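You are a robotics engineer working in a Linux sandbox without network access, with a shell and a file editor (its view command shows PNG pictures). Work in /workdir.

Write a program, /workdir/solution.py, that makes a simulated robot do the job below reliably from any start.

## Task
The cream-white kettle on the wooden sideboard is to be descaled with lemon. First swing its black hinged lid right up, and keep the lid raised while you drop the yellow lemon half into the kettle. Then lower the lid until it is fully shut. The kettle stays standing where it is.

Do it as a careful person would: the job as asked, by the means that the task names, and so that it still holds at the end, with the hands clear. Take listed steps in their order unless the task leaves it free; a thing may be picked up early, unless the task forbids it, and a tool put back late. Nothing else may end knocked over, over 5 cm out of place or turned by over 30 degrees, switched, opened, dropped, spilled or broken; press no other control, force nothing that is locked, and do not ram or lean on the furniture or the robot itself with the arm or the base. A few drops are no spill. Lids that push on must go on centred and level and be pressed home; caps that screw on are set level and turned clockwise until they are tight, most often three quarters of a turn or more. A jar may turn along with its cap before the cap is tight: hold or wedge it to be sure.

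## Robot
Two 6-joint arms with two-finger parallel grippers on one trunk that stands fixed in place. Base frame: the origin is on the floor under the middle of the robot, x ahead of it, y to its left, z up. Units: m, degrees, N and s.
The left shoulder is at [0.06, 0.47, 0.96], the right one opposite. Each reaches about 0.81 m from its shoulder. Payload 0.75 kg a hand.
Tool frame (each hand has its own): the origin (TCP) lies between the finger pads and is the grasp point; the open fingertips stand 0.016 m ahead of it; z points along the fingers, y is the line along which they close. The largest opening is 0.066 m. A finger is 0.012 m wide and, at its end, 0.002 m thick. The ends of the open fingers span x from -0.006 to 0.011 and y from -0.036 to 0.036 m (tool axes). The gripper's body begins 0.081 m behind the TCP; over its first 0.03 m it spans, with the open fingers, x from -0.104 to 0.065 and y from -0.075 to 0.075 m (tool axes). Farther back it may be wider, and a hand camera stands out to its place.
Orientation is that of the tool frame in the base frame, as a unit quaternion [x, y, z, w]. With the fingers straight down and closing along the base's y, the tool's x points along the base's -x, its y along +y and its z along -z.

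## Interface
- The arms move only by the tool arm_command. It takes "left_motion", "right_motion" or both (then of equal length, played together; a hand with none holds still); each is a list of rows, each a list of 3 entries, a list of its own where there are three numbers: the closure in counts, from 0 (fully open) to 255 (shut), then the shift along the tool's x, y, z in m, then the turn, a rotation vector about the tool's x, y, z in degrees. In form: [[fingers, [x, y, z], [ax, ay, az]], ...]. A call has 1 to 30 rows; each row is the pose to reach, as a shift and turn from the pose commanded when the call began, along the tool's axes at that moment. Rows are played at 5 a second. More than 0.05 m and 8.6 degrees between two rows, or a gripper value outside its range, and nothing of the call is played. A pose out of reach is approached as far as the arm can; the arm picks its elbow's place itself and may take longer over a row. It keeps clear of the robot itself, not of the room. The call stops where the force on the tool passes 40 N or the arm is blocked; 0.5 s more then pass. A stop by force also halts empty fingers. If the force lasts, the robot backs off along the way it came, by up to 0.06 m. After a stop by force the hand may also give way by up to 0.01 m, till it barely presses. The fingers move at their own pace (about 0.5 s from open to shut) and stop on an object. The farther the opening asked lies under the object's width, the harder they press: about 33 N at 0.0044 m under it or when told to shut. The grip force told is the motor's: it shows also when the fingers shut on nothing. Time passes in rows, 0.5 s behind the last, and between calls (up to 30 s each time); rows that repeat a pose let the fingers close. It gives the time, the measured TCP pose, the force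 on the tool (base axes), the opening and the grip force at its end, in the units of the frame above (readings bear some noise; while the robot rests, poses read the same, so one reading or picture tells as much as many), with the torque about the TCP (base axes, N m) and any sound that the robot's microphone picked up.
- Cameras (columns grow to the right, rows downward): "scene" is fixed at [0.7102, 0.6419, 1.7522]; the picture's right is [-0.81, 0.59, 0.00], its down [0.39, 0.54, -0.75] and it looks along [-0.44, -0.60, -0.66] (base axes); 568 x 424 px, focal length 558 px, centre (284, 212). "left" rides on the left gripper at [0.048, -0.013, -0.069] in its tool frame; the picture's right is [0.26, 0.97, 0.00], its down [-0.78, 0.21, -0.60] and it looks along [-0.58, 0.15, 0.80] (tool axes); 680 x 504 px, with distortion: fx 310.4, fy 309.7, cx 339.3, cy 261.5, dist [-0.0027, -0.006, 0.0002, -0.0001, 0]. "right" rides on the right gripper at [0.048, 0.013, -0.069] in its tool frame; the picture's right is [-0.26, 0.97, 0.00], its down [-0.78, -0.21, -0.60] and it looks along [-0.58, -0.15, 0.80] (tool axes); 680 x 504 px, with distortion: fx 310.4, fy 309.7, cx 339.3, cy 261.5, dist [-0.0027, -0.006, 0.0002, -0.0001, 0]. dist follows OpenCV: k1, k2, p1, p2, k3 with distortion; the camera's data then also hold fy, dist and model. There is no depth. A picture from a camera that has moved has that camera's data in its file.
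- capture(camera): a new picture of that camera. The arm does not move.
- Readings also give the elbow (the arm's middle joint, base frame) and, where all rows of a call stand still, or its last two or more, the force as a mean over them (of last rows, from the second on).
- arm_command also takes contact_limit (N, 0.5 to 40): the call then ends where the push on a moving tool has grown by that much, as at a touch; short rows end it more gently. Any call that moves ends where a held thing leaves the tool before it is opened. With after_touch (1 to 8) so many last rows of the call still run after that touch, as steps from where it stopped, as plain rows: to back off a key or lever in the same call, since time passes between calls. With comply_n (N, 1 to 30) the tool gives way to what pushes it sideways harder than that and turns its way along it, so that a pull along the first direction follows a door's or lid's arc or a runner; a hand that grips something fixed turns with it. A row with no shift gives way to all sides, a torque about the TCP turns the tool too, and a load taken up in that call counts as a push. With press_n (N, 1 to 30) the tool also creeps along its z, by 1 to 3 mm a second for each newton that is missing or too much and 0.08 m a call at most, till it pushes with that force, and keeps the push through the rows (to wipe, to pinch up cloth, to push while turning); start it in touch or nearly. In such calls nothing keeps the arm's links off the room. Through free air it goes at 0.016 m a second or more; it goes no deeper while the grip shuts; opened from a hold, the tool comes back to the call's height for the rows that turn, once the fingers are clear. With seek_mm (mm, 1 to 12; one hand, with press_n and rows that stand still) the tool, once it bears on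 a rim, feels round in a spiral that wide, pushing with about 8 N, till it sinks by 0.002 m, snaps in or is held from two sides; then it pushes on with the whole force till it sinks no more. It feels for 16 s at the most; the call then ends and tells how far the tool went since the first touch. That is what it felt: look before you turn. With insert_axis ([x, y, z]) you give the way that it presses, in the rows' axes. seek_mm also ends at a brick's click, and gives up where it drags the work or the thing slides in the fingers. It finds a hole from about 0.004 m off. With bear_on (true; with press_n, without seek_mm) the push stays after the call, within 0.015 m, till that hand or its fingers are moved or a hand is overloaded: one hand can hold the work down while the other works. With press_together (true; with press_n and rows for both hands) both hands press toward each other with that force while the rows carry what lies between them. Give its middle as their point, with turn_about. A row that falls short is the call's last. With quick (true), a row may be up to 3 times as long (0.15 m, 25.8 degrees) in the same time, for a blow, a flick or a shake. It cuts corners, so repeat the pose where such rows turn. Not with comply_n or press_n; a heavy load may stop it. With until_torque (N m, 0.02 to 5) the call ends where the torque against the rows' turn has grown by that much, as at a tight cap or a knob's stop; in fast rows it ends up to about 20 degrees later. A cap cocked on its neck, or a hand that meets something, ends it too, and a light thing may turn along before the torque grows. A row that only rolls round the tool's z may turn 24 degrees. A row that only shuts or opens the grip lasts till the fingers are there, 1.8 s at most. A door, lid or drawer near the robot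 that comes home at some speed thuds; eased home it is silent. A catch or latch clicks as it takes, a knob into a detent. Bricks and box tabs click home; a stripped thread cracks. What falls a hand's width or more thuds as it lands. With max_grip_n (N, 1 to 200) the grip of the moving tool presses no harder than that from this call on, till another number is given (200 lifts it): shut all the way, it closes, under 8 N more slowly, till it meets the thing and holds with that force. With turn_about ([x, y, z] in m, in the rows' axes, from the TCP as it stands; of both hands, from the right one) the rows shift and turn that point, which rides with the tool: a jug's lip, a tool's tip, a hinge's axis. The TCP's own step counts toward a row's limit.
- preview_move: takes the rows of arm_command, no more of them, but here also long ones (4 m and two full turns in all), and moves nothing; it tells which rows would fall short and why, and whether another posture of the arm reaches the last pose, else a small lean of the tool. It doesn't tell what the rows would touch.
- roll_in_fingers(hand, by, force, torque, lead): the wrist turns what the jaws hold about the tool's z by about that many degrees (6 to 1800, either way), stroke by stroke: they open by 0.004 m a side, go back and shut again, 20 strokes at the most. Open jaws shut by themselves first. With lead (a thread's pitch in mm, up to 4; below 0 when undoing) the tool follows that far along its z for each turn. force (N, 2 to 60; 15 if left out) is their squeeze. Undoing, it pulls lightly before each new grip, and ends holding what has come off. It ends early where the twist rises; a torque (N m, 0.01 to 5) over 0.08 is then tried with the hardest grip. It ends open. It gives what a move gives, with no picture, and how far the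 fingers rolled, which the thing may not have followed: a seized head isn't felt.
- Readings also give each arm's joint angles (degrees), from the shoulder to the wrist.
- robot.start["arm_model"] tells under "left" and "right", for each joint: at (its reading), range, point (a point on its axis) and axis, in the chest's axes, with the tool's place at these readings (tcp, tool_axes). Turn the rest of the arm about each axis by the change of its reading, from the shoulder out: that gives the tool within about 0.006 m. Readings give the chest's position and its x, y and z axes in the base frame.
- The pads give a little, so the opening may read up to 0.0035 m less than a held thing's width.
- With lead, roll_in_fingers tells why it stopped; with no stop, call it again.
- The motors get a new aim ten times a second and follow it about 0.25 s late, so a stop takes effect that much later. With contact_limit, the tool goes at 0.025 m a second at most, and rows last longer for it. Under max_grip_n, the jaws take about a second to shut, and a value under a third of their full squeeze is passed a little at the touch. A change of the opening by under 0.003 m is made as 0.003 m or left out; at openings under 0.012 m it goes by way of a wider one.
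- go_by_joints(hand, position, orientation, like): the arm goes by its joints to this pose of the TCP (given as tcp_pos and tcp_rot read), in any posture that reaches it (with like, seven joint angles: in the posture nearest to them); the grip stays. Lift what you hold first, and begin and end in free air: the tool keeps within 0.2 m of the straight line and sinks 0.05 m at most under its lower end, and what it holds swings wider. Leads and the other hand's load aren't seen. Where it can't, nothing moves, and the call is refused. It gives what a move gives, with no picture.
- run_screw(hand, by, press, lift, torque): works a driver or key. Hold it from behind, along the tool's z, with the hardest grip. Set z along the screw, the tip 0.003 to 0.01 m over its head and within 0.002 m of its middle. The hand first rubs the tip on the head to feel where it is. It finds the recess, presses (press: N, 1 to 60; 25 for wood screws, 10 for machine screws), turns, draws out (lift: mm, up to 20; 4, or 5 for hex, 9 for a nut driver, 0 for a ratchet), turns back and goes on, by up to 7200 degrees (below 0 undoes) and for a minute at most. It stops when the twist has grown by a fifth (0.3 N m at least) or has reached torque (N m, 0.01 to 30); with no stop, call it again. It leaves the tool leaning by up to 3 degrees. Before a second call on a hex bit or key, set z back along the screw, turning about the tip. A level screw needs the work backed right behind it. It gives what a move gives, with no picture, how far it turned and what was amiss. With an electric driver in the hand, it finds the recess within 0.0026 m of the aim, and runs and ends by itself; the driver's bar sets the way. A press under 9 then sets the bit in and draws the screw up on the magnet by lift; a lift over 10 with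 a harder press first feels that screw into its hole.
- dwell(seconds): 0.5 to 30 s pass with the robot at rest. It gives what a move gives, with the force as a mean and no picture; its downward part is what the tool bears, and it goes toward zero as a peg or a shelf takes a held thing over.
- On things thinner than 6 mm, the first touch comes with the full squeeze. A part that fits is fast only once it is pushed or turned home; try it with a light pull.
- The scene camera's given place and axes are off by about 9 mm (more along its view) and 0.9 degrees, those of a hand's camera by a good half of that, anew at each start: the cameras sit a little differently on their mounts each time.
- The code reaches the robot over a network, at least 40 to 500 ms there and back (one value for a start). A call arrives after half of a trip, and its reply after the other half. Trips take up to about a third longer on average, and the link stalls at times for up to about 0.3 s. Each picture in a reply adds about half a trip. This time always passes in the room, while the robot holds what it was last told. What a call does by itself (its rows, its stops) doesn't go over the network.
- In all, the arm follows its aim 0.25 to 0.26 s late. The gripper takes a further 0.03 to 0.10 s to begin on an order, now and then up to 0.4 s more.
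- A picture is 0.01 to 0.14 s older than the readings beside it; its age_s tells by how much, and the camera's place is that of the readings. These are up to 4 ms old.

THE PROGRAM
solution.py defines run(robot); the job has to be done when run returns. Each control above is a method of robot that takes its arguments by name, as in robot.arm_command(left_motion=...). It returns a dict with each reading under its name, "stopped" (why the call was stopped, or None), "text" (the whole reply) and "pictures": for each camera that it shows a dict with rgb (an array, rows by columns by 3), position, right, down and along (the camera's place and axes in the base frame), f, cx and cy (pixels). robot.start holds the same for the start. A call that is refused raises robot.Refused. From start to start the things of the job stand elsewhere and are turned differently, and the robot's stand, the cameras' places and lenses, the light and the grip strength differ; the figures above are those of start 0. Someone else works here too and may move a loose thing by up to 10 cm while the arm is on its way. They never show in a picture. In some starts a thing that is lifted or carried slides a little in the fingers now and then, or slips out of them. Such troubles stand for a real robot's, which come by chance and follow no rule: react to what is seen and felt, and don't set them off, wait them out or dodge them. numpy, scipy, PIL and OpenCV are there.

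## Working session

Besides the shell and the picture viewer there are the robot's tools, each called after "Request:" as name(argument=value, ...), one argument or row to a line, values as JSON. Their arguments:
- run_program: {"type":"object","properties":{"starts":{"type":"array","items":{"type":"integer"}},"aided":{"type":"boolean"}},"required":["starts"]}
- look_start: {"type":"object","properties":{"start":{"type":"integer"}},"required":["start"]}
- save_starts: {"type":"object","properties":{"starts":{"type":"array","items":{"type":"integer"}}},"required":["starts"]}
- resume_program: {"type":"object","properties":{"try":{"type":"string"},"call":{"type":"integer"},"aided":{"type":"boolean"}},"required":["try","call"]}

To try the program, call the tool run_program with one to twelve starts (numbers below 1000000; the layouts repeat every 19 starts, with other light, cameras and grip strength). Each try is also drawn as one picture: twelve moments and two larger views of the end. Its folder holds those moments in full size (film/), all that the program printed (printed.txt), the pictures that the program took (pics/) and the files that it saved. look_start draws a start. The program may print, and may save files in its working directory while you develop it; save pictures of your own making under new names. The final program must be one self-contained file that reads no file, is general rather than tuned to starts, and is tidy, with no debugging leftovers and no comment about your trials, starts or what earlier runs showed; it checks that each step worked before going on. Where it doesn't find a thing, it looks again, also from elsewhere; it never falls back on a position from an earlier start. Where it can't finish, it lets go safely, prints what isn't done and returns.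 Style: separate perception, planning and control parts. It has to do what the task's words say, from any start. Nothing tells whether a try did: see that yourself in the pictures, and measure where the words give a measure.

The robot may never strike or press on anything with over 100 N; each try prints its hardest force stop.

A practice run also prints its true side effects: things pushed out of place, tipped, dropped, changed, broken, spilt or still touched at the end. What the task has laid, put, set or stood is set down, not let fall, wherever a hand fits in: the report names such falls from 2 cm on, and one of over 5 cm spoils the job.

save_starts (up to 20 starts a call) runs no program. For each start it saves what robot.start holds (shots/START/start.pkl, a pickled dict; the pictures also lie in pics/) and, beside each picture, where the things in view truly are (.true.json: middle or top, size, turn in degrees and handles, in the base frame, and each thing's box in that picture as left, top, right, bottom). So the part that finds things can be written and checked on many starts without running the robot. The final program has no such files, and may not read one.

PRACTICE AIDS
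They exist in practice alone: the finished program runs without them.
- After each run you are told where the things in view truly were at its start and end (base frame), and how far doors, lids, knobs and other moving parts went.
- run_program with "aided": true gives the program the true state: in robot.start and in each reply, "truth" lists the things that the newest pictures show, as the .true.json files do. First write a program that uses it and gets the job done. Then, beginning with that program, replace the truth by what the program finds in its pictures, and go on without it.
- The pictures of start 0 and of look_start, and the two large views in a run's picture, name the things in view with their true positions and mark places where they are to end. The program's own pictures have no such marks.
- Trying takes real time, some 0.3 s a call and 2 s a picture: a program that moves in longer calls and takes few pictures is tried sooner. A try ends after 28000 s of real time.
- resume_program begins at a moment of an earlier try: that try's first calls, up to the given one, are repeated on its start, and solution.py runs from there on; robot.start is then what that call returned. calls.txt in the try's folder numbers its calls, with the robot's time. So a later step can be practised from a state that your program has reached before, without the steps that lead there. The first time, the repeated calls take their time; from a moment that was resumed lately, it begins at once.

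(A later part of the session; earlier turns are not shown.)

```bash
cd /workdir; cat > /tmp/crop.py <<'E'
import pickle,cv2,numpy as np,json
ims=[]
for s in [0,1,3,5,7,10,12,14,16,17,11,15]:
    d=pickle.load(open(f'shots/{s}/start.pkl','rb'))
    t=json.load(open(f'shots/{s}/pics/000_scene.true.json'))['things']
    b=[x for x in t if x['name']=='kettle lid'][0]['box']
    im=d['pictures']['scene']['rgb'][:,:,::-1].copy()
    cx,cy=(b[0]+b[2])//2,(b[1]+b[3])//2
    c=im[cy-50:cy+50,cx-60:cx+60]
    c=(255*(c/255.)**0.5).astype(np.uint8)
    c=cv2.resize(c,None,fx=4,fy=4,interpolation=cv2.INTER_CUBIC)
    cv2.putText(c,str(s),(10,30),0,1,(0,255,0),2)
    ims.append(c)
cv2.imwrite('/tmp/c.png',np.vstack([np.hstack(ims[i:i+4]) for i in (0,4,8)]))
E
python3 /tmp/crop.py
```

```text
(no output)
```

View /tmp/c.png

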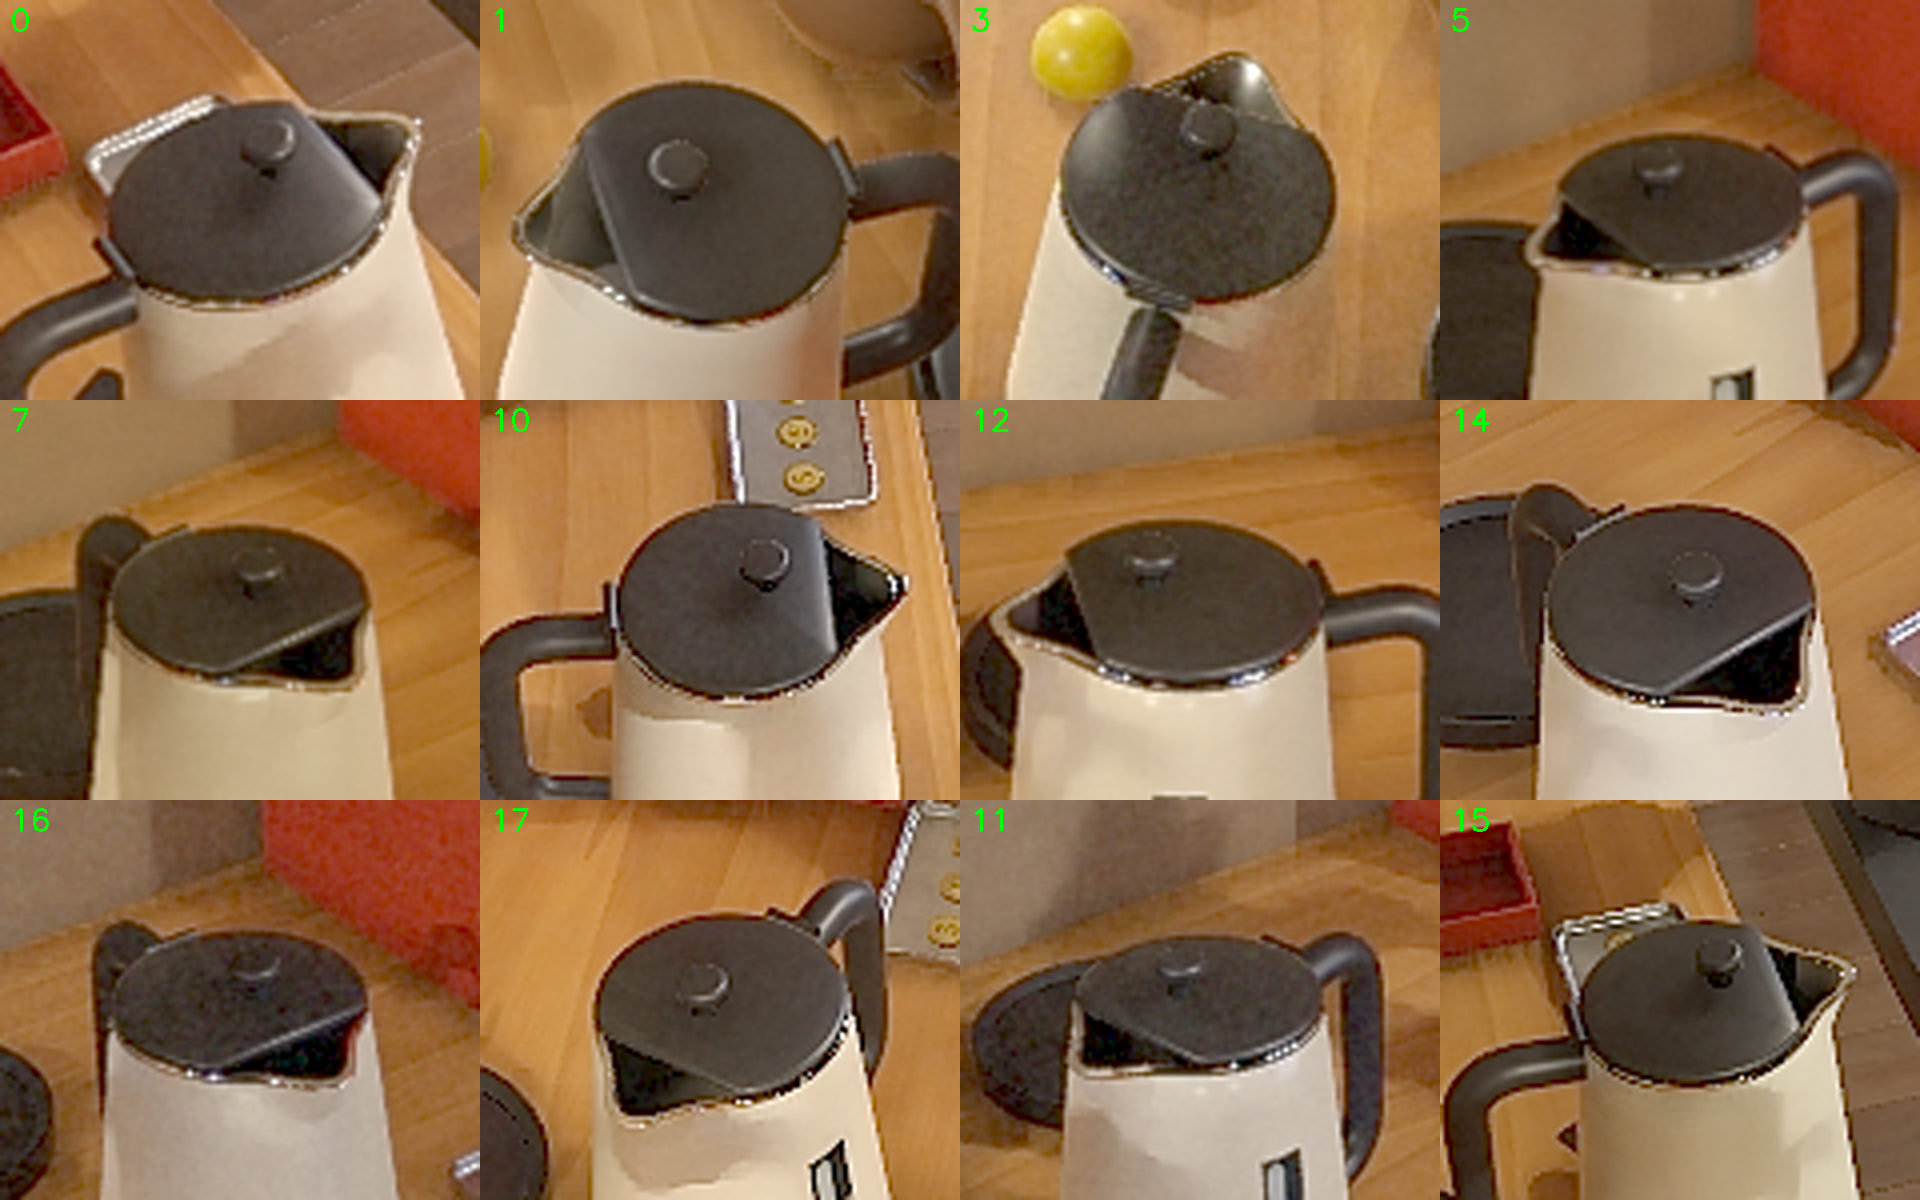

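```bash
mkdir -p /workdir/dev; cd /workdir/dev; cat > kin.py <<'E'
import numpy as np
from scipy.spatial.transform import Rotation as Rot
def rv(v): return Rot.from_rotvec(np.radians(v)).as_matrix()
def Rx(a): return rv([a,0,0])
def Ry(a): return rv([0,a,0])
def Rz(a): return rv([0,0,a])
L1,L2,L3,OFF=0.30594,0.3,0.1997,11.31
SH={'left':np.array([0.06,0.47,0.96]),'right':np.array([0.06,-0.47,0.96])}
SG={'left':-1,'right':1}
LO=np.array([-175,-104,2,-175,-105,-175.]);HI=np.array([175,70,178,175,126,175.])
def fk(h,q):
    if len(q)==7: q=[q[0],q[1],q[3],q[4],q[5],q[6]]
    s=SG[h]
    A=Rz(s*q[0]); e=SH[h]+A@Ry(q[1]+OFF)@[0,0,L1]
    B=A@Ry(q[1]+q[2]); w=e+B@[0,0,L2]
    R=B@Rz(s*q[3])@Ry(q[4])@Rz(s*q[5])
    return R,w+R@[0,0,L3],e,w
def ik(h,R,p):
    s=SG[h]; w=p-R[:,2]*L3-SH[h]; d=np.linalg.norm(w)
    if d>L1+L2: return []
    q1=np.degrees(np.arctan2(w[1],w[0]))
    bend=np.degrees(np.arccos((d*d-L1*L1-L2*L2)/(2*L1*L2)))
    up=np.degrees(np.arctan2(np.hypot(w[0],w[1]),w[2]))-np.degrees(np.arccos((d*d+L1*L1-L2*L2)/(2*L1*d)))
    q2=up-OFF;q3=bend+OFF
    M=(Rz(q1)@Ry(q2+q3)).T@R
    a,b,c=Rot.from_matrix(M).as_euler('ZYZ',degrees=True)
    wr=lambda x:(x+180)%360-180
    out=[]
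    for (a_,b_,c_) in ((a,b,c),(wr(a+180),-b,wr(c+180))):
        q=np.array([s*q1,q2,q3,s*a_,b_,s*c_])
        if np.all(q>=LO) and np.all(q<=HI): out.append(q)
    return out
def tool(az,pitch,roll=0):
    # pitch: degrees below horizontal; roll 0: camera underneath / robot side
    return Rz(az)@Ry(90+pitch)@Rz(roll)
E
cat > t1.py <<'E'
from kin import *
import pickle,json
np.set_printoptions(precision=3,suppress=True,linewidth=200)
d=pickle.load(open('../shots/0/start.pkl','rb'))
for h in ('left','right'):
    R,p,e,w=fk(h,d[h+'_joint angles']);print(p,d[h+'_tcp_pos'],Rot.from_matrix(R).as_quat(),d[h+'_tcp_rot'])
for s in range(19):
    t=json.load(open(f'../shots/{s}/pics/000_scene.true.json'))['things']
    l=[x for x in t if x['name']=='kettle lid'][0]; k=[x for x in t if x['name']=='kettle'][0]
    piv=np.array(l['pivot']);kn=np.array(l['handles'][0]);ax=np.array(l['axis']);ax/=np.linalg.norm(ax)
    print(s,k['yaw'],ax)
    if s not in(0,10,14,17,3,11): continue
    for pitch in (0,10,20,30,40,50):
        row=[]
        for daz in range(-40,61,10):
            R0=tool(k['yaw']+90+daz,pitch,180)
            dm=0
            for a in np.linspace(0,82,9):
                Q=rv(ax*a);R=Q@R0;p=piv+Q@(kn-piv)
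                dm=max(dm,np.linalg.norm(p-R[:,2]*L3-SH['right']))
            row.append(dm)
        print('   ',pitch,np.array(row))
E
python3 t1.py
```

```text
[0.301 0.47  1.158] [0.3003, 0.4699, 1.158] [-0.     1.     0.001 -0.003] [-0.001, 1.0, 0.001, -0.003]
[ 0.301 -0.47   1.159] [0.3006, -0.4703, 1.158] [ 0.001  1.    -0.001 -0.003] [0.002, 1.0, -0.001, -0.003]
0 0.0 [0. 1. 0.]
    0 [0.662 0.642 0.624 0.609 0.598 0.592 0.591 0.607 0.637 0.67  0.701]
    10 [0.69  0.67  0.654 0.64  0.63  0.624 0.623 0.633 0.655 0.683 0.71 ]
    20 [0.718 0.7   0.685 0.672 0.663 0.658 0.657 0.664 0.68  0.702 0.726]
    30 [0.745 0.73  0.716 0.705 0.697 0.693 0.692 0.697 0.709 0.725 0.745]
    40 [0.772 0.758 0.747 0.738 0.731 0.727 0.726 0.73  0.738 0.75  0.765]
    50 [0.796 0.785 0.776 0.768 0.763 0.76  0.759 0.761 0.767 0.776 0.787]
1 0.0 [0. 1. 0.]
2 -87.0 [0.998 0.06  0.   ]
3 -104.0 [ 0.971 -0.24   0.   ]
    0 [0.767 0.737 0.705 0.672 0.638 0.605 0.573 0.544 0.525 0.522 0.523]
    10 [0.772 0.744 0.713 0.681 0.648 0.616 0.585 0.557 0.534 0.516 0.504]
    20 [0.777 0.75  0.721 0.69  0.66  0.629 0.601 0.575 0.553 0.537 0.526]
    30 [0.779 0.754 0.728 0.7   0.672 0.645 0.619 0.596 0.577 0.562 0.553]
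    40 [0.779 0.757 0.734 0.71  0.686 0.662 0.64  0.62  0.604 0.592 0.584]
    50 [0.777 0.759 0.739 0.719 0.699 0.68  0.662 0.646 0.633 0.623 0.617]
4 0.0 [0. 1. 0.]
5 -94.0 [ 0.998 -0.06   0.   ]
6 -92.0 [ 1.   -0.03  0.  ]
7 0.0 [0. 1. 0.]
8 0.0 [0. 1. 0.]
9 0.0 [0. 1. 0.]
10 0.0 [0. 1. 0.]
    0 [0.668 0.645 0.625 0.609 0.597 0.591 0.591 0.607 0.639 0.672 0.705]
    10 [0.693 0.671 0.653 0.637 0.627 0.621 0.62  0.632 0.656 0.684 0.714]
    20 [0.719 0.7   0.682 0.668 0.659 0.653 0.653 0.662 0.68  0.703 0.729]
    30 [0.746 0.728 0.713 0.701 0.692 0.688 0.687 0.694 0.707 0.726 0.747]
    40 [0.772 0.757 0.744 0.733 0.726 0.722 0.722 0.727 0.737 0.751 0.768]
    50 [0.796 0.784 0.774 0.765 0.76  0.756 0.756 0.759 0.766 0.777 0.789]
11 -81.0 [0.989 0.15  0.   ]
    0 [0.666 0.632 0.597 0.565 0.535 0.511 0.493 0.482 0.479 0.487 0.506]
    10 [0.672 0.638 0.606 0.576 0.548 0.525 0.508 0.497 0.494 0.499 0.511]
    20 [0.681 0.65  0.62  0.592 0.566 0.545 0.529 0.519 0.517 0.521 0.532]
    30 [0.691 0.663 0.636 0.611 0.588 0.569 0.555 0.547 0.544 0.548 0.558]
    40 [0.701 0.677 0.654 0.632 0.613 0.597 0.585 0.578 0.576 0.579 0.587]
    50 [0.711 0.691 0.672 0.654 0.639 0.626 0.617 0.611 0.609 0.612 0.618]
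12 -96.0 [ 0.994 -0.11   0.   ]
13 -93.0 [ 0.999 -0.05   0.   ]
14 0.0 [0. 1. 0.]
    0 [0.627 0.602 0.58  0.562 0.549 0.542 0.54  0.558 0.589 0.623 0.656]
    10 [0.65  0.627 0.606 0.589 0.576 0.57  0.569 0.581 0.605 0.634 0.665]
    20 [0.675 0.653 0.634 0.618 0.607 0.601 0.6   0.61  0.629 0.653 0.679]
    30 [0.7   0.68  0.664 0.65  0.64  0.635 0.634 0.642 0.656 0.675 0.697]
    40 [0.724 0.708 0.694 0.682 0.674 0.669 0.669 0.674 0.685 0.7   0.717]
    50 [0.748 0.735 0.723 0.714 0.707 0.704 0.703 0.707 0.714 0.726 0.739]
15 0.0 [0. 1. 0.]
16 -1.0 [0.02 1.   0.  ]
17 -109.0 [ 0.948 -0.319  0.   ]
    0 [0.78  0.749 0.717 0.684 0.65  0.617 0.585 0.557 0.538 0.535 0.537]
    10 [0.785 0.756 0.725 0.692 0.66  0.627 0.597 0.569 0.546 0.529 0.518]
    20 [0.789 0.762 0.732 0.702 0.671 0.641 0.612 0.587 0.566 0.549 0.54 ]
    30 [0.792 0.766 0.74  0.712 0.684 0.657 0.631 0.608 0.589 0.575 0.566]
    40 [0.792 0.77  0.746 0.722 0.697 0.674 0.652 0.633 0.616 0.604 0.597]
    50 [0.79  0.771 0.752 0.732 0.711 0.692 0.674 0.659 0.646 0.636 0.63 ]
18 -89.0 [1.   0.01 0.  ]
```

```bash
cd /workdir/dev; cat > ctl0.py <<'E'
import pickle
class Dev:
    def __init__(s,robot):
        s.r=robot; s.last=robot.start; s.log=[]
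        s.cmd={h:s.pose(h) for h in SH}; s.grip={h:0 for h in SH}
    def pose(s,h):
        return Rot.from_quat(s.last[h+'_tcp_rot']).as_matrix(),np.array(s.last[h+'_tcp_pos'])
    def q(s,h):
        q=s.last[h+'_joint angles'];return np.array([q[0],q[1],q[3],q[4],q[5],q[6]])
    def rec(s,tag,r):
        s.last={**s.last,**r}; s.log.append((tag,r,dict(s.cmd)))
        return r
    def play(s,h,poses,grip=None,tag='',**kw):
        if grip is not None: s.grip[h]=grip
        for i in range(0,len(poses),30):
            R0,p0=s.cmd[h]
            rows=[[s.grip[h],(R0.T@(p-p0)).tolist(),Rot.from_matrix(R0.T@R).as_rotvec(degrees=True).tolist()] for R,p in poses[i:i+30]]
            r=s.r.arm_command(**{h+'_motion':rows},**kw)
            s.cmd[h]=poses[i:i+30][-1]
            s.rec(tag,r)
            R,p=s.pose(h)
            print(tag,h,'t',r['time'],'stop',r['stopped'],'p',p.round(4),'err',((p-s.cmd[h][1])*1000).round(1),Rot.from_matrix(R@s.cmd[h][0].T).as_rotvec(degrees=True).round(1),'F',r[h+'_force'],'w',r[h+'_grip_width'],r[h+'_grasp_force'],'q',r[h+'_joint angles'],list(r.get('pictures',{})))
            if r['stopped']: s.cmd[h]=s.pose(h); break
        return r
    def line(s,h,R,p,step=0.03,ang=6,**kw):
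        R0,p0=s.cmd[h]; v=Rot.from_matrix(R0.T@R).as_rotvec(degrees=True)
        n=max(1,int(np.ceil(max(np.linalg.norm(p-p0)/step,np.linalg.norm(v)/ang))))
        return s.play(h,[(R0@rv(v*k/n),p0+(p-p0)*k/n) for k in range(1,n+1)],**kw)
    def joints(s,h,q1,**kw):
        q0=s.q(h)
        for n in range(2,200):
            P=[fk(h,q0+(q1-q0)*k/n)[:2] for k in range(n+1)];P[0]=s.cmd[h]
            if all(np.linalg.norm(a[1]-b[1])<0.04 and Rot.from_matrix(a[0].T@b[0]).magnitude()<np.radians(7.5) for a,b in zip(P,P[1:])): break
        return s.play(h,P[1:],**kw)
    def cap(s,c,tag=''):
        return s.rec(tag,s.r.capture(camera=c))
    def save(s):
        pickle.dump(s.log,open('log.pkl','wb'))
def thing(r,n): return [t for t in (r['truth']['things'] if isinstance(r['truth'],dict) else r['truth']) if t['name']==n][0]
E
cat > t2.py <<'E'
from kin import *
np.set_printoptions(precision=1,suppress=True,linewidth=200)
def show(h,R,p): print(h,p.round(3).tolist(),ik(h,R,p))
kn=np.array([0.467,-0.012,1.122]);piv=np.array([0.542,-0.012,1.099])
R0=tool(90,10,180)
for d in (0.15,0.1,0.05,0): show('right',R0,kn-R0[:,2]*d+[0,0,d*0.3])
R0=tool(95,0,180)
for a in (0,20,40,60,82):
    Q=Ry(a);show('right',Q@R0,piv+Q@(kn-piv))
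kn=np.array([0.437,0.022,1.122]);piv=np.array([0.437,-0.052,1.099])
R0=tool(15,20,180)
for d in (0.15,0.1,0.05,0): show('right',R0,kn-R0[:,2]*d+[0,0,d*0.3])
for a in (0,20,40,60,82):
    Q=Rx(a);show('right',Q@R0,piv+Q@(kn-piv))
print()
for r in (0,90,-90,180,135,-135): show('left',tool(-45,80,r),np.array([0.433,0.156,0.92]));show('left',tool(-55,35,r),np.array([0.47,0,1.14]))
E
python3 t2.py
```

```text
right [0.467, -0.16, 1.193] [array([15.6, 12.4, 80. , 80.3, 74.2, 90.3]), array([ 15.6,  12.4,  80. , -99.7, -74.2, -89.7])]
right [0.467, -0.11, 1.169] [array([21.8, 15.9, 79.5, 81.4, 67.6, 88.3]), array([ 21.8,  15.9,  79.5, -98.6, -67.6, -91.7])]
right [0.467, -0.061, 1.146] [array([27.5, 20.6, 77. , 82.7, 61.7, 86.7]), array([ 27.5,  20.6,  77. , -97.3, -61.7, -93.3])]
right [0.467, -0.012, 1.122] [array([32.7, 26.4, 72.3, 83.7, 56.5, 86.1]), array([ 32.7,  26.4,  72.3, -96.3, -56.5, -93.9])]
right [0.467, -0.012, 1.122] [array([31.4, 30.6, 72. , 96.2, 64.3, 76. ]), array([  31.4,   30.6,   72. ,  -83.8,  -64.3, -104. ])]
right [0.479, -0.012, 1.146] [array([ 30.7,  32. ,  66.1,  95.8,  64.5, 100.1]), array([ 30.7,  32. ,  66.1, -84.2, -64.5, -79.9])]
right [0.499, -0.012, 1.165] [array([ 29.8,  35.2,  58. ,  95.1,  64.3, 124.8]), array([ 29.8,  35.2,  58. , -84.9, -64.3, -55.2])]
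right [0.524, -0.012, 1.175] [array([ 28.7,  40.2,  47.8,  93.9,  63.7, 149.9]), array([ 28.7,  40.2,  47.8, -86.1, -63.7, -30.1])]
right [0.554, -0.012, 1.176] [array([ 27.5,  48.1,  33.5, -88.7, -62.8,  -1.1])]
right [0.301, -0.014, 1.218] [array([  81.7,   10.6,   71.1,  -65.6,   71.4, -106.4]), array([ 81.7,  10.6,  71.1, 114.4, -71.4,  73.6])]
right [0.346, -0.002, 1.186] [array([  75.9,   14.4,   72. ,  -65.8,   64.3, -104.4]), array([ 75.9,  14.4,  72. , 114.2, -64.3,  75.6])]
right [0.392, 0.01, 1.154] [array([  70.8,   19.5,   70.6,  -66.3,   58.1, -103. ]), array([ 70.8,  19.5,  70.6, 113.7, -58.1,  77. ])]
right [0.437, 0.022, 1.122] [array([  66.2,   25.9,   66.7,  -66.7,   52.9, -102.5]), array([ 66.2,  25.9,  66.7, 113.3, -52.9,  77.5])]
right [0.437, 0.022, 1.122] [array([  66.2,   25.9,   66.7,  -66.7,   52.9, -102.5]), array([ 66.2,  25.9,  66.7, 113.3, -52.9,  77.5])]
right [0.437, 0.01, 1.146] [array([ 64.5,  19.4,  76.2, -75.9,  43.7, -76.4]), array([ 64.5,  19.4,  76.2, 104.1, -43.7, 103.6])]
right [0.437, -0.01, 1.164] [array([ 62.7,  14. ,  85.8, -92.7,  38.4, -43.2]), array([ 62.7,  14. ,  85.8,  87.3, -38.4, 136.8])]
right [0.437, -0.035, 1.175] [array([  60.9,   10.3,   94.7, -112.7,   39.8,   -6.2]), array([ 60.9,  10.3,  94.7,  67.3, -39.8, 173.8])]
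right [0.437, -0.064, 1.175] [array([  59.4,    8.9,  102.7, -128.3,   48.9,   29.1]), array([  59.4,    8.9,  102.7,   51.7,  -48.9, -150.9])]

left [0.433, 0.156, 0.92] [array([39.7, 22.3, 86.7,  1. , 61. , -5.7])]
left [0.47, 0.0, 1.14] [array([ 46.7,  21. ,  62.1,  10. ,  42.6, -12.2]), array([  46.7,   21. ,   62.1, -170. ,  -42.6,  167.8])]
left [0.433, 0.156, 0.92] [array([ 39.7,  22.3,  86.7,   1. ,  61. , -95.7])]
left [0.47, 0.0, 1.14] [array([  46.7,   21. ,   62.1,   10. ,   42.6, -102.2]), array([  46.7,   21. ,   62.1, -170. ,  -42.6,   77.8])]
left [0.433, 0.156, 0.92] [array([39.7, 22.3, 86.7,  1. , 61. , 84.3])]
left [0.47, 0.0, 1.14] [array([46.7, 21. , 62.1, 10. , 42.6, 77.8]), array([  46.7,   21. ,   62.1, -170. ,  -42.6, -102.2])]
left [0.433, 0.156, 0.92] [array([ 39.7,  22.3,  86.7,   1. ,  61. , 174.3])]
left [0.47, 0.0, 1.14] [array([ 46.7,  21. ,  62.1,  10. ,  42.6, 167.8]), array([  46.7,   21. ,   62.1, -170. ,  -42.6,  -12.2])]
left [0.433, 0.156, 0.92] [array([  39.7,   22.3,   86.7,    1. ,   61. , -140.7])]
left [0.47, 0.0, 1.14] [array([  46.7,   21. ,   62.1,   10. ,   42.6, -147.2]), array([  46.7,   21. ,   62.1, -170. ,  -42.6,   32.8])]
left [0.433, 0.156, 0.92] [array([ 39.7,  22.3,  86.7,   1. ,  61. , 129.3])]
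left [0.47, 0.0, 1.14] [array([ 46.7,  21. ,  62.1,  10. ,  42.6, 122.8]), array([  46.7,   21. ,   62.1, -170. ,  -42.6,  -57.2])]
```

```bash
cd /workdir/dev; cat > e1.py <<'E'
def run(robot):
    D=Dev(robot)
    try:
        lid=thing(robot.start,'kettle lid'); kn=np.array(lid['handles'][0]); lem=np.array(thing(robot.start,'lemon half')['centre'])
        def gbj(h,q):
            R,p=fk(h,q)[:2]
            r=D.rec('gbj',robot.go_by_joints(hand=h,position=p.tolist(),orientation=Rot.from_matrix(R).as_quat().tolist(),like=[q[0],q[1],0,q[2],q[3],q[4],q[5]]))
            D.cmd[h]=(R,p); print(r['text']); print('want',q,p)
        D.joints('right',np.array([50,-30,85,0,60,0.]),tag='fold'); print(D.last['text'])
        gbj('right',[50,-30,85,-120,-50,-60.])
        for az,pitch,d,up in ((70,20,0.16,0.06),(90,10,0.15,0.045),(90,10,0.10,0.03),(90,10,0.05,0.03),(90,10,0.0,0.03),(90,10,0.0,0.015)):
            R=tool(az,pitch,180); p=kn-R[:,2]*d+[0,0,up]
            if d==0.16:
                q=[q for q in ik('right',R,p) if q[4]<0][0]; D.joints('right',q,tag='v')
            else: D.line('right',R,p,tag='v')
            D.cap('right','R'); 
        D.cap('scene','S')
        R,p=D.cmd['right']
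        D.line('right',R,p+[0,-0.05,0.04],tag='back')
        for g in (0,128,255):
            D.play('right',[D.cmd['right']]*4,grip=g,tag='g'); D.cap('right','Rg')
        for pitch,roll,up in ((80,0,0.15),(80,0,0.08),(80,0,0.045)):
            R=tool(-40,pitch,roll); D.line('left',R,lem+[0,0,up],tag='l'); D.cap('left','L')
        D.cap('scene','S')
        D.line('left',R,lem+[0,0,0.25],tag='l')
        R=tool(-50,35,0); D.line('left',R,kn+[-0.08,0.1,0.08],tag='l'); D.cap('left','L')
        R=tool(-50,35,-160); D.line('left',R,kn+[-0.08,0.1,0.08],tag='l'); D.cap('left','L');D.cap('scene','S')
    finally: D.save()
E
cat kin.py ctl0.py e1.py > ../solution.py
```

```text
(no output)
```

Request:
run_program(
  starts=[0],
  aided=true,
)

```text
start 0: the program ran to its end; ended at 38 s after 35 calls; force stops 0; side effects: none; picture: runs/002_start0/film.png
truly, at the start (base frame, m): kettle lid middle [0.483, -0.011, 1.099], turned to -0.0 degrees (shut 0.0, open 82.0); lemon half middle [0.433, 0.156, 0.915], turned -135.0 degrees; kettle middle [0.511, -0.012, 0.998], turned 0.0 degrees; tea cup middle [0.45, 0.488, 0.944], turned 0.0 degrees; tea cup middle [0.45, 0.368, 0.944], turned 5.0 degrees; capsule knob middle [0.56, -0.46, 1.02], turned to -0.0 degrees (shut 0.0, open 360.0); toy capsule middle [0.613, -0.451, 1.182], turned -1.0 degrees; toy capsule middle [0.612, -0.39, 1.182], turned 0.0 degrees; beer ticket key middle [0.486, -0.755, 1.17], slid to -0.0 (shut 0.0, open 0.004); toy capsule middle [0.612, -0.327, 1.182], turned 7.0 degrees; tea cup middle [0.56, 0.418, 0.944], turned 0.0 degrees; edamame ticket key middle [0.486, -0.755, 1.27], slid to -0.0 (shut 0.0, open 0.004); token tray middle [0.43, -0.22, 0.906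], turned 0.0 degrees; green tea bottle cap middle [0.69, 0.52, 1.111], turned -90.0 degrees; green tea bottle middle [0.69, 0.52, 1.009], turned -90.0 degrees; candle drawer middle [0.493, 0.435, 0.757], slid to 0.0 (shut 0.0, open 0.32)
truly, at the end (base frame, m): kettle lid middle [0.483, -0.011, 1.099], turned to -0.0 degrees (shut 0.0, open 82.0); lemon half middle [0.433, 0.156, 0.915], turned -135.0 degrees; kettle middle [0.511, -0.012, 0.998], turned 0.0 degrees; kettle switch middle [0.535, -0.109, 0.922], turned to -0.0 degrees (shut 0.0, open 14.0); brass token middle [0.43, -0.18, 0.905], turned -92.0 degrees; toy capsule middle [0.612, -0.327, 1.182], turned 7.0 degrees; brass token middle [0.43, -0.22, 0.905], turned 73.0 degrees; token tray middle [0.43, -0.22, 0.906], turned 0.0 degrees; kettle base middle [0.69, -0.034, 0.911], turned -90.0 degrees; brass token middle [0.43, -0.26, 0.905], turned -160.0 degrees; toy capsule middle [0.612, -0.39, 1.182], turned 0.0 degrees; teapot lid middle [0.67, 0.215, 1.029], turned -90.0 degrees; tea cup middle [0.45, 0.368, 0.944], turned 5.0 degrees; teapot middle [0.67, 0.219, 0.959], turned -90.0 degrees; toy capsule middle [0.613, -0.451, 1.182], turned -1.0 degrees; capsule knob middle [0.56, -0.46, 1.02], turned to -0.0 degrees (shut 0.0, open 360.0)
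truly, parts that move: kettle lid turns from 0 (shut) to 82 (open) degrees: -0 at the start, -0 to -0 on the way, -0 at the end; capsule knob turns from 0 (shut) to 360 (open) degrees: -0 at the start, -0 to -0 on the way, -0 at the end; beer ticket key slides from 0 (shut) to 4 (open) mm: -0 at the start, -0 to -0 on the way, -0 at the end; edamame ticket key slides from 0 (shut) to 4 (open) mm: -0 at the start, -0 to -0 on the way, -0 at the end; candle drawer slides from 0 (shut) to 320 (open) mm: 0 at the start, 0 to 0 on the way, 0 at the end; kettle switch turns from 0 (shut) to 14 (open) degrees: -0 at the start, -0 to -0 on the way, -0 at the end; guest stick drawer slides from 0 (shut) to 320 (open) mm: 0 at the start, 0 to 0 on the way, 0 at the end
.1 -0.3] F [-16.1, -4.0, -5.7] w 0.066 0.1 q [15.8, 12.5, 0.0, 80.7, -100.6, -73.8, -89.1] []
v right t 11.6 stop None p [ 0.467  -0.1127  1.1593] err [  0.   -2.2 -10.1] [-1.   1.2  0. ] F [-16.1, -6.4, -4.7] w 0.066 0.0 q [21.6, 16.2, 0.0, 80.3, -99.3, -67.9, -91.4] []
v right t 12.8 stop None p [ 0.4668 -0.0622  1.1506] err [ -0.2  -1.  -10.1] [-1.   1.   0.1] F [-15.5, -8.5, -5.1] w 0.066 0.1 q [27.5, 20.5, 0.0, 75.5, -99.1, -62.2, -90.3] []
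v right t 13.9 stop None p [ 0.4664 -0.0131  1.1412] err [ -0.6  -1.1 -10.8] [-1.   1.   0.1] F [-16.4, -11.2, -5.2] w 0.066 0.1 q [32.6, 25.9, 0.0, 68.9, -99.9, -57.4, -87.7] []
v right t 14.9 stop None p [ 0.4668 -0.0119  1.1323] err [-0.2  0.1 -4.7] [-0.7  0.3  0.1] F [3.1, 0.8, 6.1] w 0.066 0.2 q [32.7, 26.2, 0.0, 70.2, -98.6, -56.8, -90.5] []
back right t 16.3 stop None p [ 0.4744 -0.0566  1.1529] err [  7.4   5.4 -24.1] [-1.2  1.9 -0.2] F [17.6, 10.3, 2.5] w 0.066 0.1 q [27.6, 22.4, 0.0, 71.9, -100.5, -62.3, -87.0] []
g right t 17.7 stop None p [ 0.4743 -0.0573  1.1527] err [  7.3   4.7 -24.3] [-1.4  2.  -0.1] F [16.9, 10.9, 2.3] w 0.066 0.1 q [27.6, 22.4, 0.0, 72.0, -100.6, -62.4, -87.0] []
g right t 19.4 stop None p [ 0.474  -0.0575  1.1523] err [  7.    4.5 -24.7] [-1.5  1.8 -0. ] F [18.1, 10.2, 2.2] w 0.033 0.1 q [27.6, 22.3, 0.0, 72.1, -100.6, -62.4, -87.2] []
g right t 21.2 stop None p [ 0.4738 -0.0577  1.1527] err [  6.8   4.3 -24.3] [-1.4  2.  -0.1] F [16.8, 10.8, 2.2] w 0.0 25.7 q [27.5, 22.3, 0.0, 72.2, -100.3, -62.4, -87.3] []
l left t 24.3 stop None p [0.4293 0.1594 1.062 ] err [-3.7  3.4 -3. ] [0.7 0.5 0.4] F [-14.0, 12.6, -8.7] w 0.066 0.0 q [40.2, 18.7, 0.0, 64.7, -0.4, 87.4, 0.5] []
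l left t 25.7 stop None p [0.433  0.1553 1.0001] err [ 0.  -0.7  5.1] [ 0.2 -0.2 -0. ] F [1.8, -3.1, 6.0] w 0.066 0.1 q [40.3, 19.1, 0.0, 76.1, -0.4, 74.8, 0.3] []
l left t 26.8 stop None p [0.433  0.1561 0.9636] err [0.  0.1 3.6] [ 0.3 -0.2 -0. ] F [2.4, -2.9, 5.9] w 0.066 0.1 q [40.2, 20.1, 0.0, 81.5, -0.4, 68.4, 0.3] []
l left t 29.2 stop None p [0.4341 0.1548 1.1619] err [ 1.1 -1.2 -3.1] [ 0.4 -0.   0.3] F [-6.8, 6.7, -4.0] w 0.066 0.0 q [40.3, 36.1, 0.0, 14.2, -0.5, 120.1, 0.2] []
l left t 31.4 stop None p [0.3907 0.0833 1.1847] err [  3.7  -4.7 -17.3] [1.9 1.2 0.1] F [12.8, -14.1, 9.6] w 0.066 0.0 q [49.4, -1.2, 0.0, 82.8, 0.3, 45.7, -0.8] []
l left t 37.5 stop None p [0.3902 0.0834 1.1861] err [  3.2  -4.6 -15.9] [ 1.6  0.6 -0.1] F [10.2, -9.5, 6.9] w 0.066 0.1 q [49.5, -1.6, 0.0, 83.2, 0.1, 45.0, 159.0] []
```

```bash
cd /workdir/runs/002_start0; ls . pics film; head -c 4500 printed.txt; cat calls.txt | head -8
```

```text
.:
calls.txt
film
film.png
log.pkl
pics
printed.txt
solution.py

film:
00_0s.png
01_6s.png
02_12s.png
03_12s.png
04_15s.png
05_21s.png
06_27s.png
07_27s.png
08_38s.png
09_38s.png
10_38s.png
11_38s.png

pics:
000_left.json
000_left.png
000_right.json
000_right.png
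000_scene.json
000_scene.png
005_right.json
005_right.png
007_right.json
007_right.png
010_right.json
010_right.png
012_right.json
012_right.png
014_right.json
014_right.png
016_right.json
016_right.png
017_scene.json
017_scene.png
020_right.json
020_right.png
022_right.json
022_right.png
025_right.json
025_right.png
027_left.json
027_left.png
029_left.json
029_left.png
032_left.json
032_left.png
033_scene.json
033_scene.png
036_left.json
036_left.png
039_left.json
039_left.png
040_scene.json
040_scene.png
fold right t 3.0 stop None p [ 0.2745 -0.213   1.3267] err [  3.2   5.2 -10.8] [-1.8  0.9 -0.4] F [1.6, -0.3, -7.4] w 0.066 0.2 q [51.0, -28.9, 0.0, 85.3, -1.7, 60.8, 1.0] []
time: 3.0
left_tcp_pos: [0.3004, 0.4699, 1.158]
left_tcp_rot: [-0.001, 1.0, 0.001, -0.003]
left_force: [-0.8, 0.7, -1.3]
left_ft_torque: [-0.04, 0.07, -0.07]
left_grip_width: 0.066
left_grasp_force: 0.0
left_joint angles: [0.1, -19.3, 0.0, 90.8, -0.1, 108.9, 0.1]
left_elbow: [0.0171, 0.4701, 1.2629]
right_tcp_pos: [0.2745, -0.213, 1.3267]
right_tcp_rot: [-0.36, 0.773, 0.216, 0.476]
right_force: [1.6, -0.3, -7.4]
right_ft_torque: [-0.21, 0.25, 0.02]
right_grip_width: 0.066
right_grasp_force: 0.2
right_joint angles: [51.0, -28.9, 0.0, 85.3, -1.7, 60.8, 1.0]
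right_elbow: [0.0022, -0.5419, 1.251]
right joints allow a turn about the tool's z of: [170.0, -170.0]
chest position: [0.0, 0.0001, 0.96]
chest axes: [[1.0, 0.0, 0.0], [0.0, 1.0, 0.0], [0.0, 0.0, 1.0]]
time: 6.1
left_tcp_pos: [0.3005, 0.4699, 1.1581]
left_tcp_rot: [-0.001, 1.0, 0.001, -0.003]
left_force: [-1.4, 0.5, 0.7]
left_ft_torque: [-0.09, 0.06, -0.04]
left_grip_width: 0.066
left_grasp_force: 0.1
left_joint angles: [0.1, -19.3, 0.0, 90.8, -0.1, 108.9, 0.1]
left_elbow: [0.0171, 0.4701, 1.2629]
right_tcp_pos: [0.1542, -0.1514, 1.4266]
right_tcp_rot: [0.42, 0.551, 0.562, -0.452]
right_force: [1.2, 4.5, 2.1]
right_ft_torque: [0.28, 0.11, -0.15]
right_grip_width: 0.066
right_grasp_force: 0.0
right_joint angles: [50.1, -29.1, 0.0, 85.2, -120.3, -49.8, -59.7]
right_elbow: [-0.0, -0.5422, 1.2509]
chest position: [0.0, 0.0001, 0.96]
chest axes: [[1.0, 0.0, 0.0], [0.0, 1.0, 0.0], [0.0, 0.0, 1.0]]
want [50, -30, 85, -120, -50, -60.0] [ 0.14924633 -0.15753222  1.43284996]
v right t 8.9 stop None p [ 0.4169 -0.1511  1.2374] err [1.3 2.2 0.7] [-0.1 -0.1  0. ] F [1.2, 0.2, 4.4] w 0.066 0.1 q [25.9, -5.9, 0.0, 87.9, -123.5, -51.6, -61.7] []
v right t 10.5 stop None p [ 0.4672 -0.159   1.1849] err [ 0.2  0.7 -8.1] [-1.1  1.1 -0.3] F [-16.1, -4.0, -5.7] w 0.066 0.1 q [15.8, 12.5, 0.0, 80.7, -100.6, -73.8, -89.1] []
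v right t 11.6 stop None p [ 0.467  -0.1127  1.1593] err [  0.   -2.2 -10.1] [-1.   1.2  0. ] F [-16.1, -6.4, -4.7] w 0.066 0.0 q [21.6, 16.2, 0.0, 80.3, -99.3, -67.9, -91.4] []
v right t 12.8 stop None p [ 0.4668 -0.0622  1.1506] err [ -0.2  -1.  -10.1] [-1.   1.   0.1] F [-15.5, -8.5, -5.1] w 0.066 0.1 q [27.5, 20.5, 0.0, 75.5, -99.1, -62.2, -90.3] []
v right t 13.9 stop None p [ 0.4664 -0.0131  1.1412] err [ -0.6  -1.1 -10.8] [-1.   1.   0.1] F [-16.4, -11.2, -5.2] w 0.066 0.1 q [32.6, 25.9, 0.0, 68.9, -99.9, -57.4, -87.7] []
v right t 14.9 stop None p [ 0.4668 -0.0119  1.1323] err [-0.2  0.1 -4.7] [-0.7  0.3  0.1] F [3.1, 0.8, 6.1] w 0.066 0.2 q [32.7, 26.2, 0.0, 70.2, -98.6, -56.8, -90.5] []
back right t 16.3 stop None p [ 0.4744 -0.0566  1.1529] err [  7.4   5.4 -24.1] [-1.2  1.9 -0.2] F [17.6, 10.3, 2.5] w 0.066 0.1 q [27.6, 22.4, 0.0, 71.9, -100.5, -62.3, -87.0] []
g right t 17.7 stop None p [ 0.4743 -0.0573  1.1527] err [  7.3   4.7 -24.3] [-1.4  2.  -0.1] F [16.9, 10.9, 2.3] w 0.066 0.1 q [27.6, 22.4, 0.0, 72.0, -100.6, -62.4, -87.0] []
g right t 19.4 stop None p [ 0.474  -0.0575  1.1523] err [  7.    4.5 -24.7] [-1.5  1.8 -0. ] F [18.1, 10.2, 2.2] w 0.033 0.1 q [27.6, 22.3, 0.0, 72.1, -100.6, -62.4, -87.2] []
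g right t 21.2 stop None p [ 0.4738 -0.0577  1.1527] err [  6.8   4.3 -24.3] [-1.4  2.  -0.1] F [16.8, 10.8, 2.2] w 0.0 25.7 q [27.5, 22.3, 0.0, 72.2, -100.3, -62.4, -87.3] []
l left t 24.3 stop None p [0.4293 0.1594 1.062 ] err [-3.7  3.4 -3. ] [0.7 0.5 0.4] F [-14.0, 12.6, -8.7] w 0.066 0.0 q [40.2, 18.7, 0.0, 64.7, -0.4, 87.4, 0.5] []
l left t 25.7 stop None p [0.433  0.1553 1.0001] err [ 0.  -0.7  5.1] [ 0.2 -0.2 -0. ] F [1.8, -3.1, 6.0] w 0.066 0.1 q [40.3, 19.1, 0.0, 76.1, -0.4, 74.8, 0.3] []
l left t 26.8 stop None p [0.433  0.1561 0.9636] err [0.  0.1 3.6] [ 0.3 -0.2 -0. ] F [2.4, -2.9, 5.9] w 0.066 0.1 q [40.2, 20.1, 0.0, 81.5, -0.4, 68.4, 0.3] []
l left t 29.2 stop None p [0.4341 0.1548 1.1619] err [ 1.1 -1.2 -3.1] [ 0.4 -0.   0.3] F [-6.8, 6.7, -4.0] w 0.066 0.0 q [40.3, 36.1, 0.0, 14.2, -0.5, 120.1, 0.2] []
l left t 31.4 stop None p [0.3907 0.0833 1.1847] err [  3.7  -4.7 -17.3] [1.9 1.2 0.1] F [12.8, -14.1, 9.6] w 0.066 0.0 q [49.4, -1.2, 0.0, 82.8, 0.3, 45.7, -0.8] []
l left t 37.5 stop None p [0.3902 0.0834 1.1861] err [  3.2  -4.6 -15.9] [ 1.6  0.6 -0.1] F [10.2, -9.5, 6.9] w 0.066 0.1 q [49.5, -1.6, 0.0, 83.2, 0.1, 45.0, 159.0] []
1 3.0 s arm_command
2 6.1 s go_by_joints
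3 8.9 s arm_command
4 9.0 s capture
5 10.5 s arm_command
6 10.6 s capture
7 11.6 s arm_command
8 11.7 s capture
```

View /workdir/runs/002_start0/film.png

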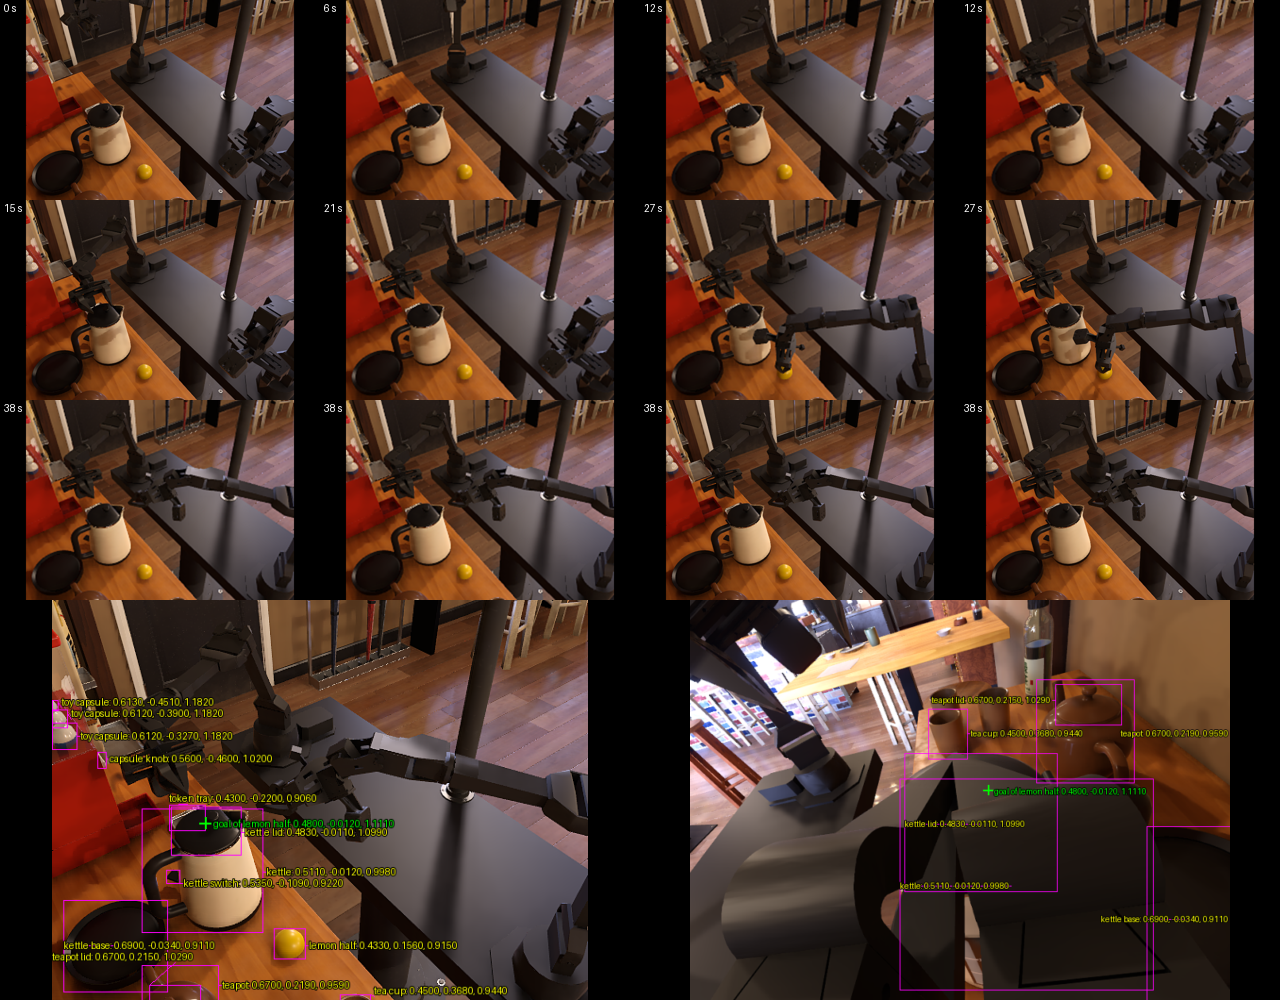

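```bash
cd /workdir/dev; cat > mont.py <<'E'
import sys,cv2,numpy as np
def mont(ims,cols=3,scale=1.0,out='/tmp/m.png',gamma=1.0):
    h=max(i.shape[0] for i in ims);w=max(i.shape[1] for i in ims)
    ims=[cv2.copyMakeBorder(i,0,h-i.shape[0],0,w-i.shape[1],0) for i in ims]
    while len(ims)%cols: ims.append(ims[0]*0)
    M=np.vstack([np.hstack(ims[i:i+cols]) for i in range(0,len(ims),cols)])
    if gamma!=1: M=(255*(M/255.)**gamma).astype(np.uint8)
    if scale!=1: M=cv2.resize(M,None,fx=scale,fy=scale,interpolation=cv2.INTER_AREA if scale<1 else cv2.INTER_CUBIC)
    cv2.imwrite(out,M)
if __name__=='__main__':
    cols,scale,g=int(sys.argv[1]),float(sys.argv[2]),float(sys.argv[3])
    ims=[]
    for f in sys.argv[4:]:
        i=cv2.imread(f);cv2.putText(i,f.split('/')[-1][:-4],(5,20),0,0.7,(0,255,0),2);ims.append(i)
    mont(ims,cols,scale,gamma=g)
E
cd ../runs/002_start0/pics; python3 /workdir/dev/mont.py 3 0.85 0.7 005_right.png 007_right.png 010_right.png 012_right.png 014_right.png 016_right.png 020_right.png 022_right.png 025_right.png; cp /tmp/m.png /tmp/m1.png;  python3 /workdir/dev/mont.py 3 0.75 0.7 027_left.png 029_left.png 032_left.png 036_left.png 039_left.png 033_scene.png
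```

```text
(no output)
```

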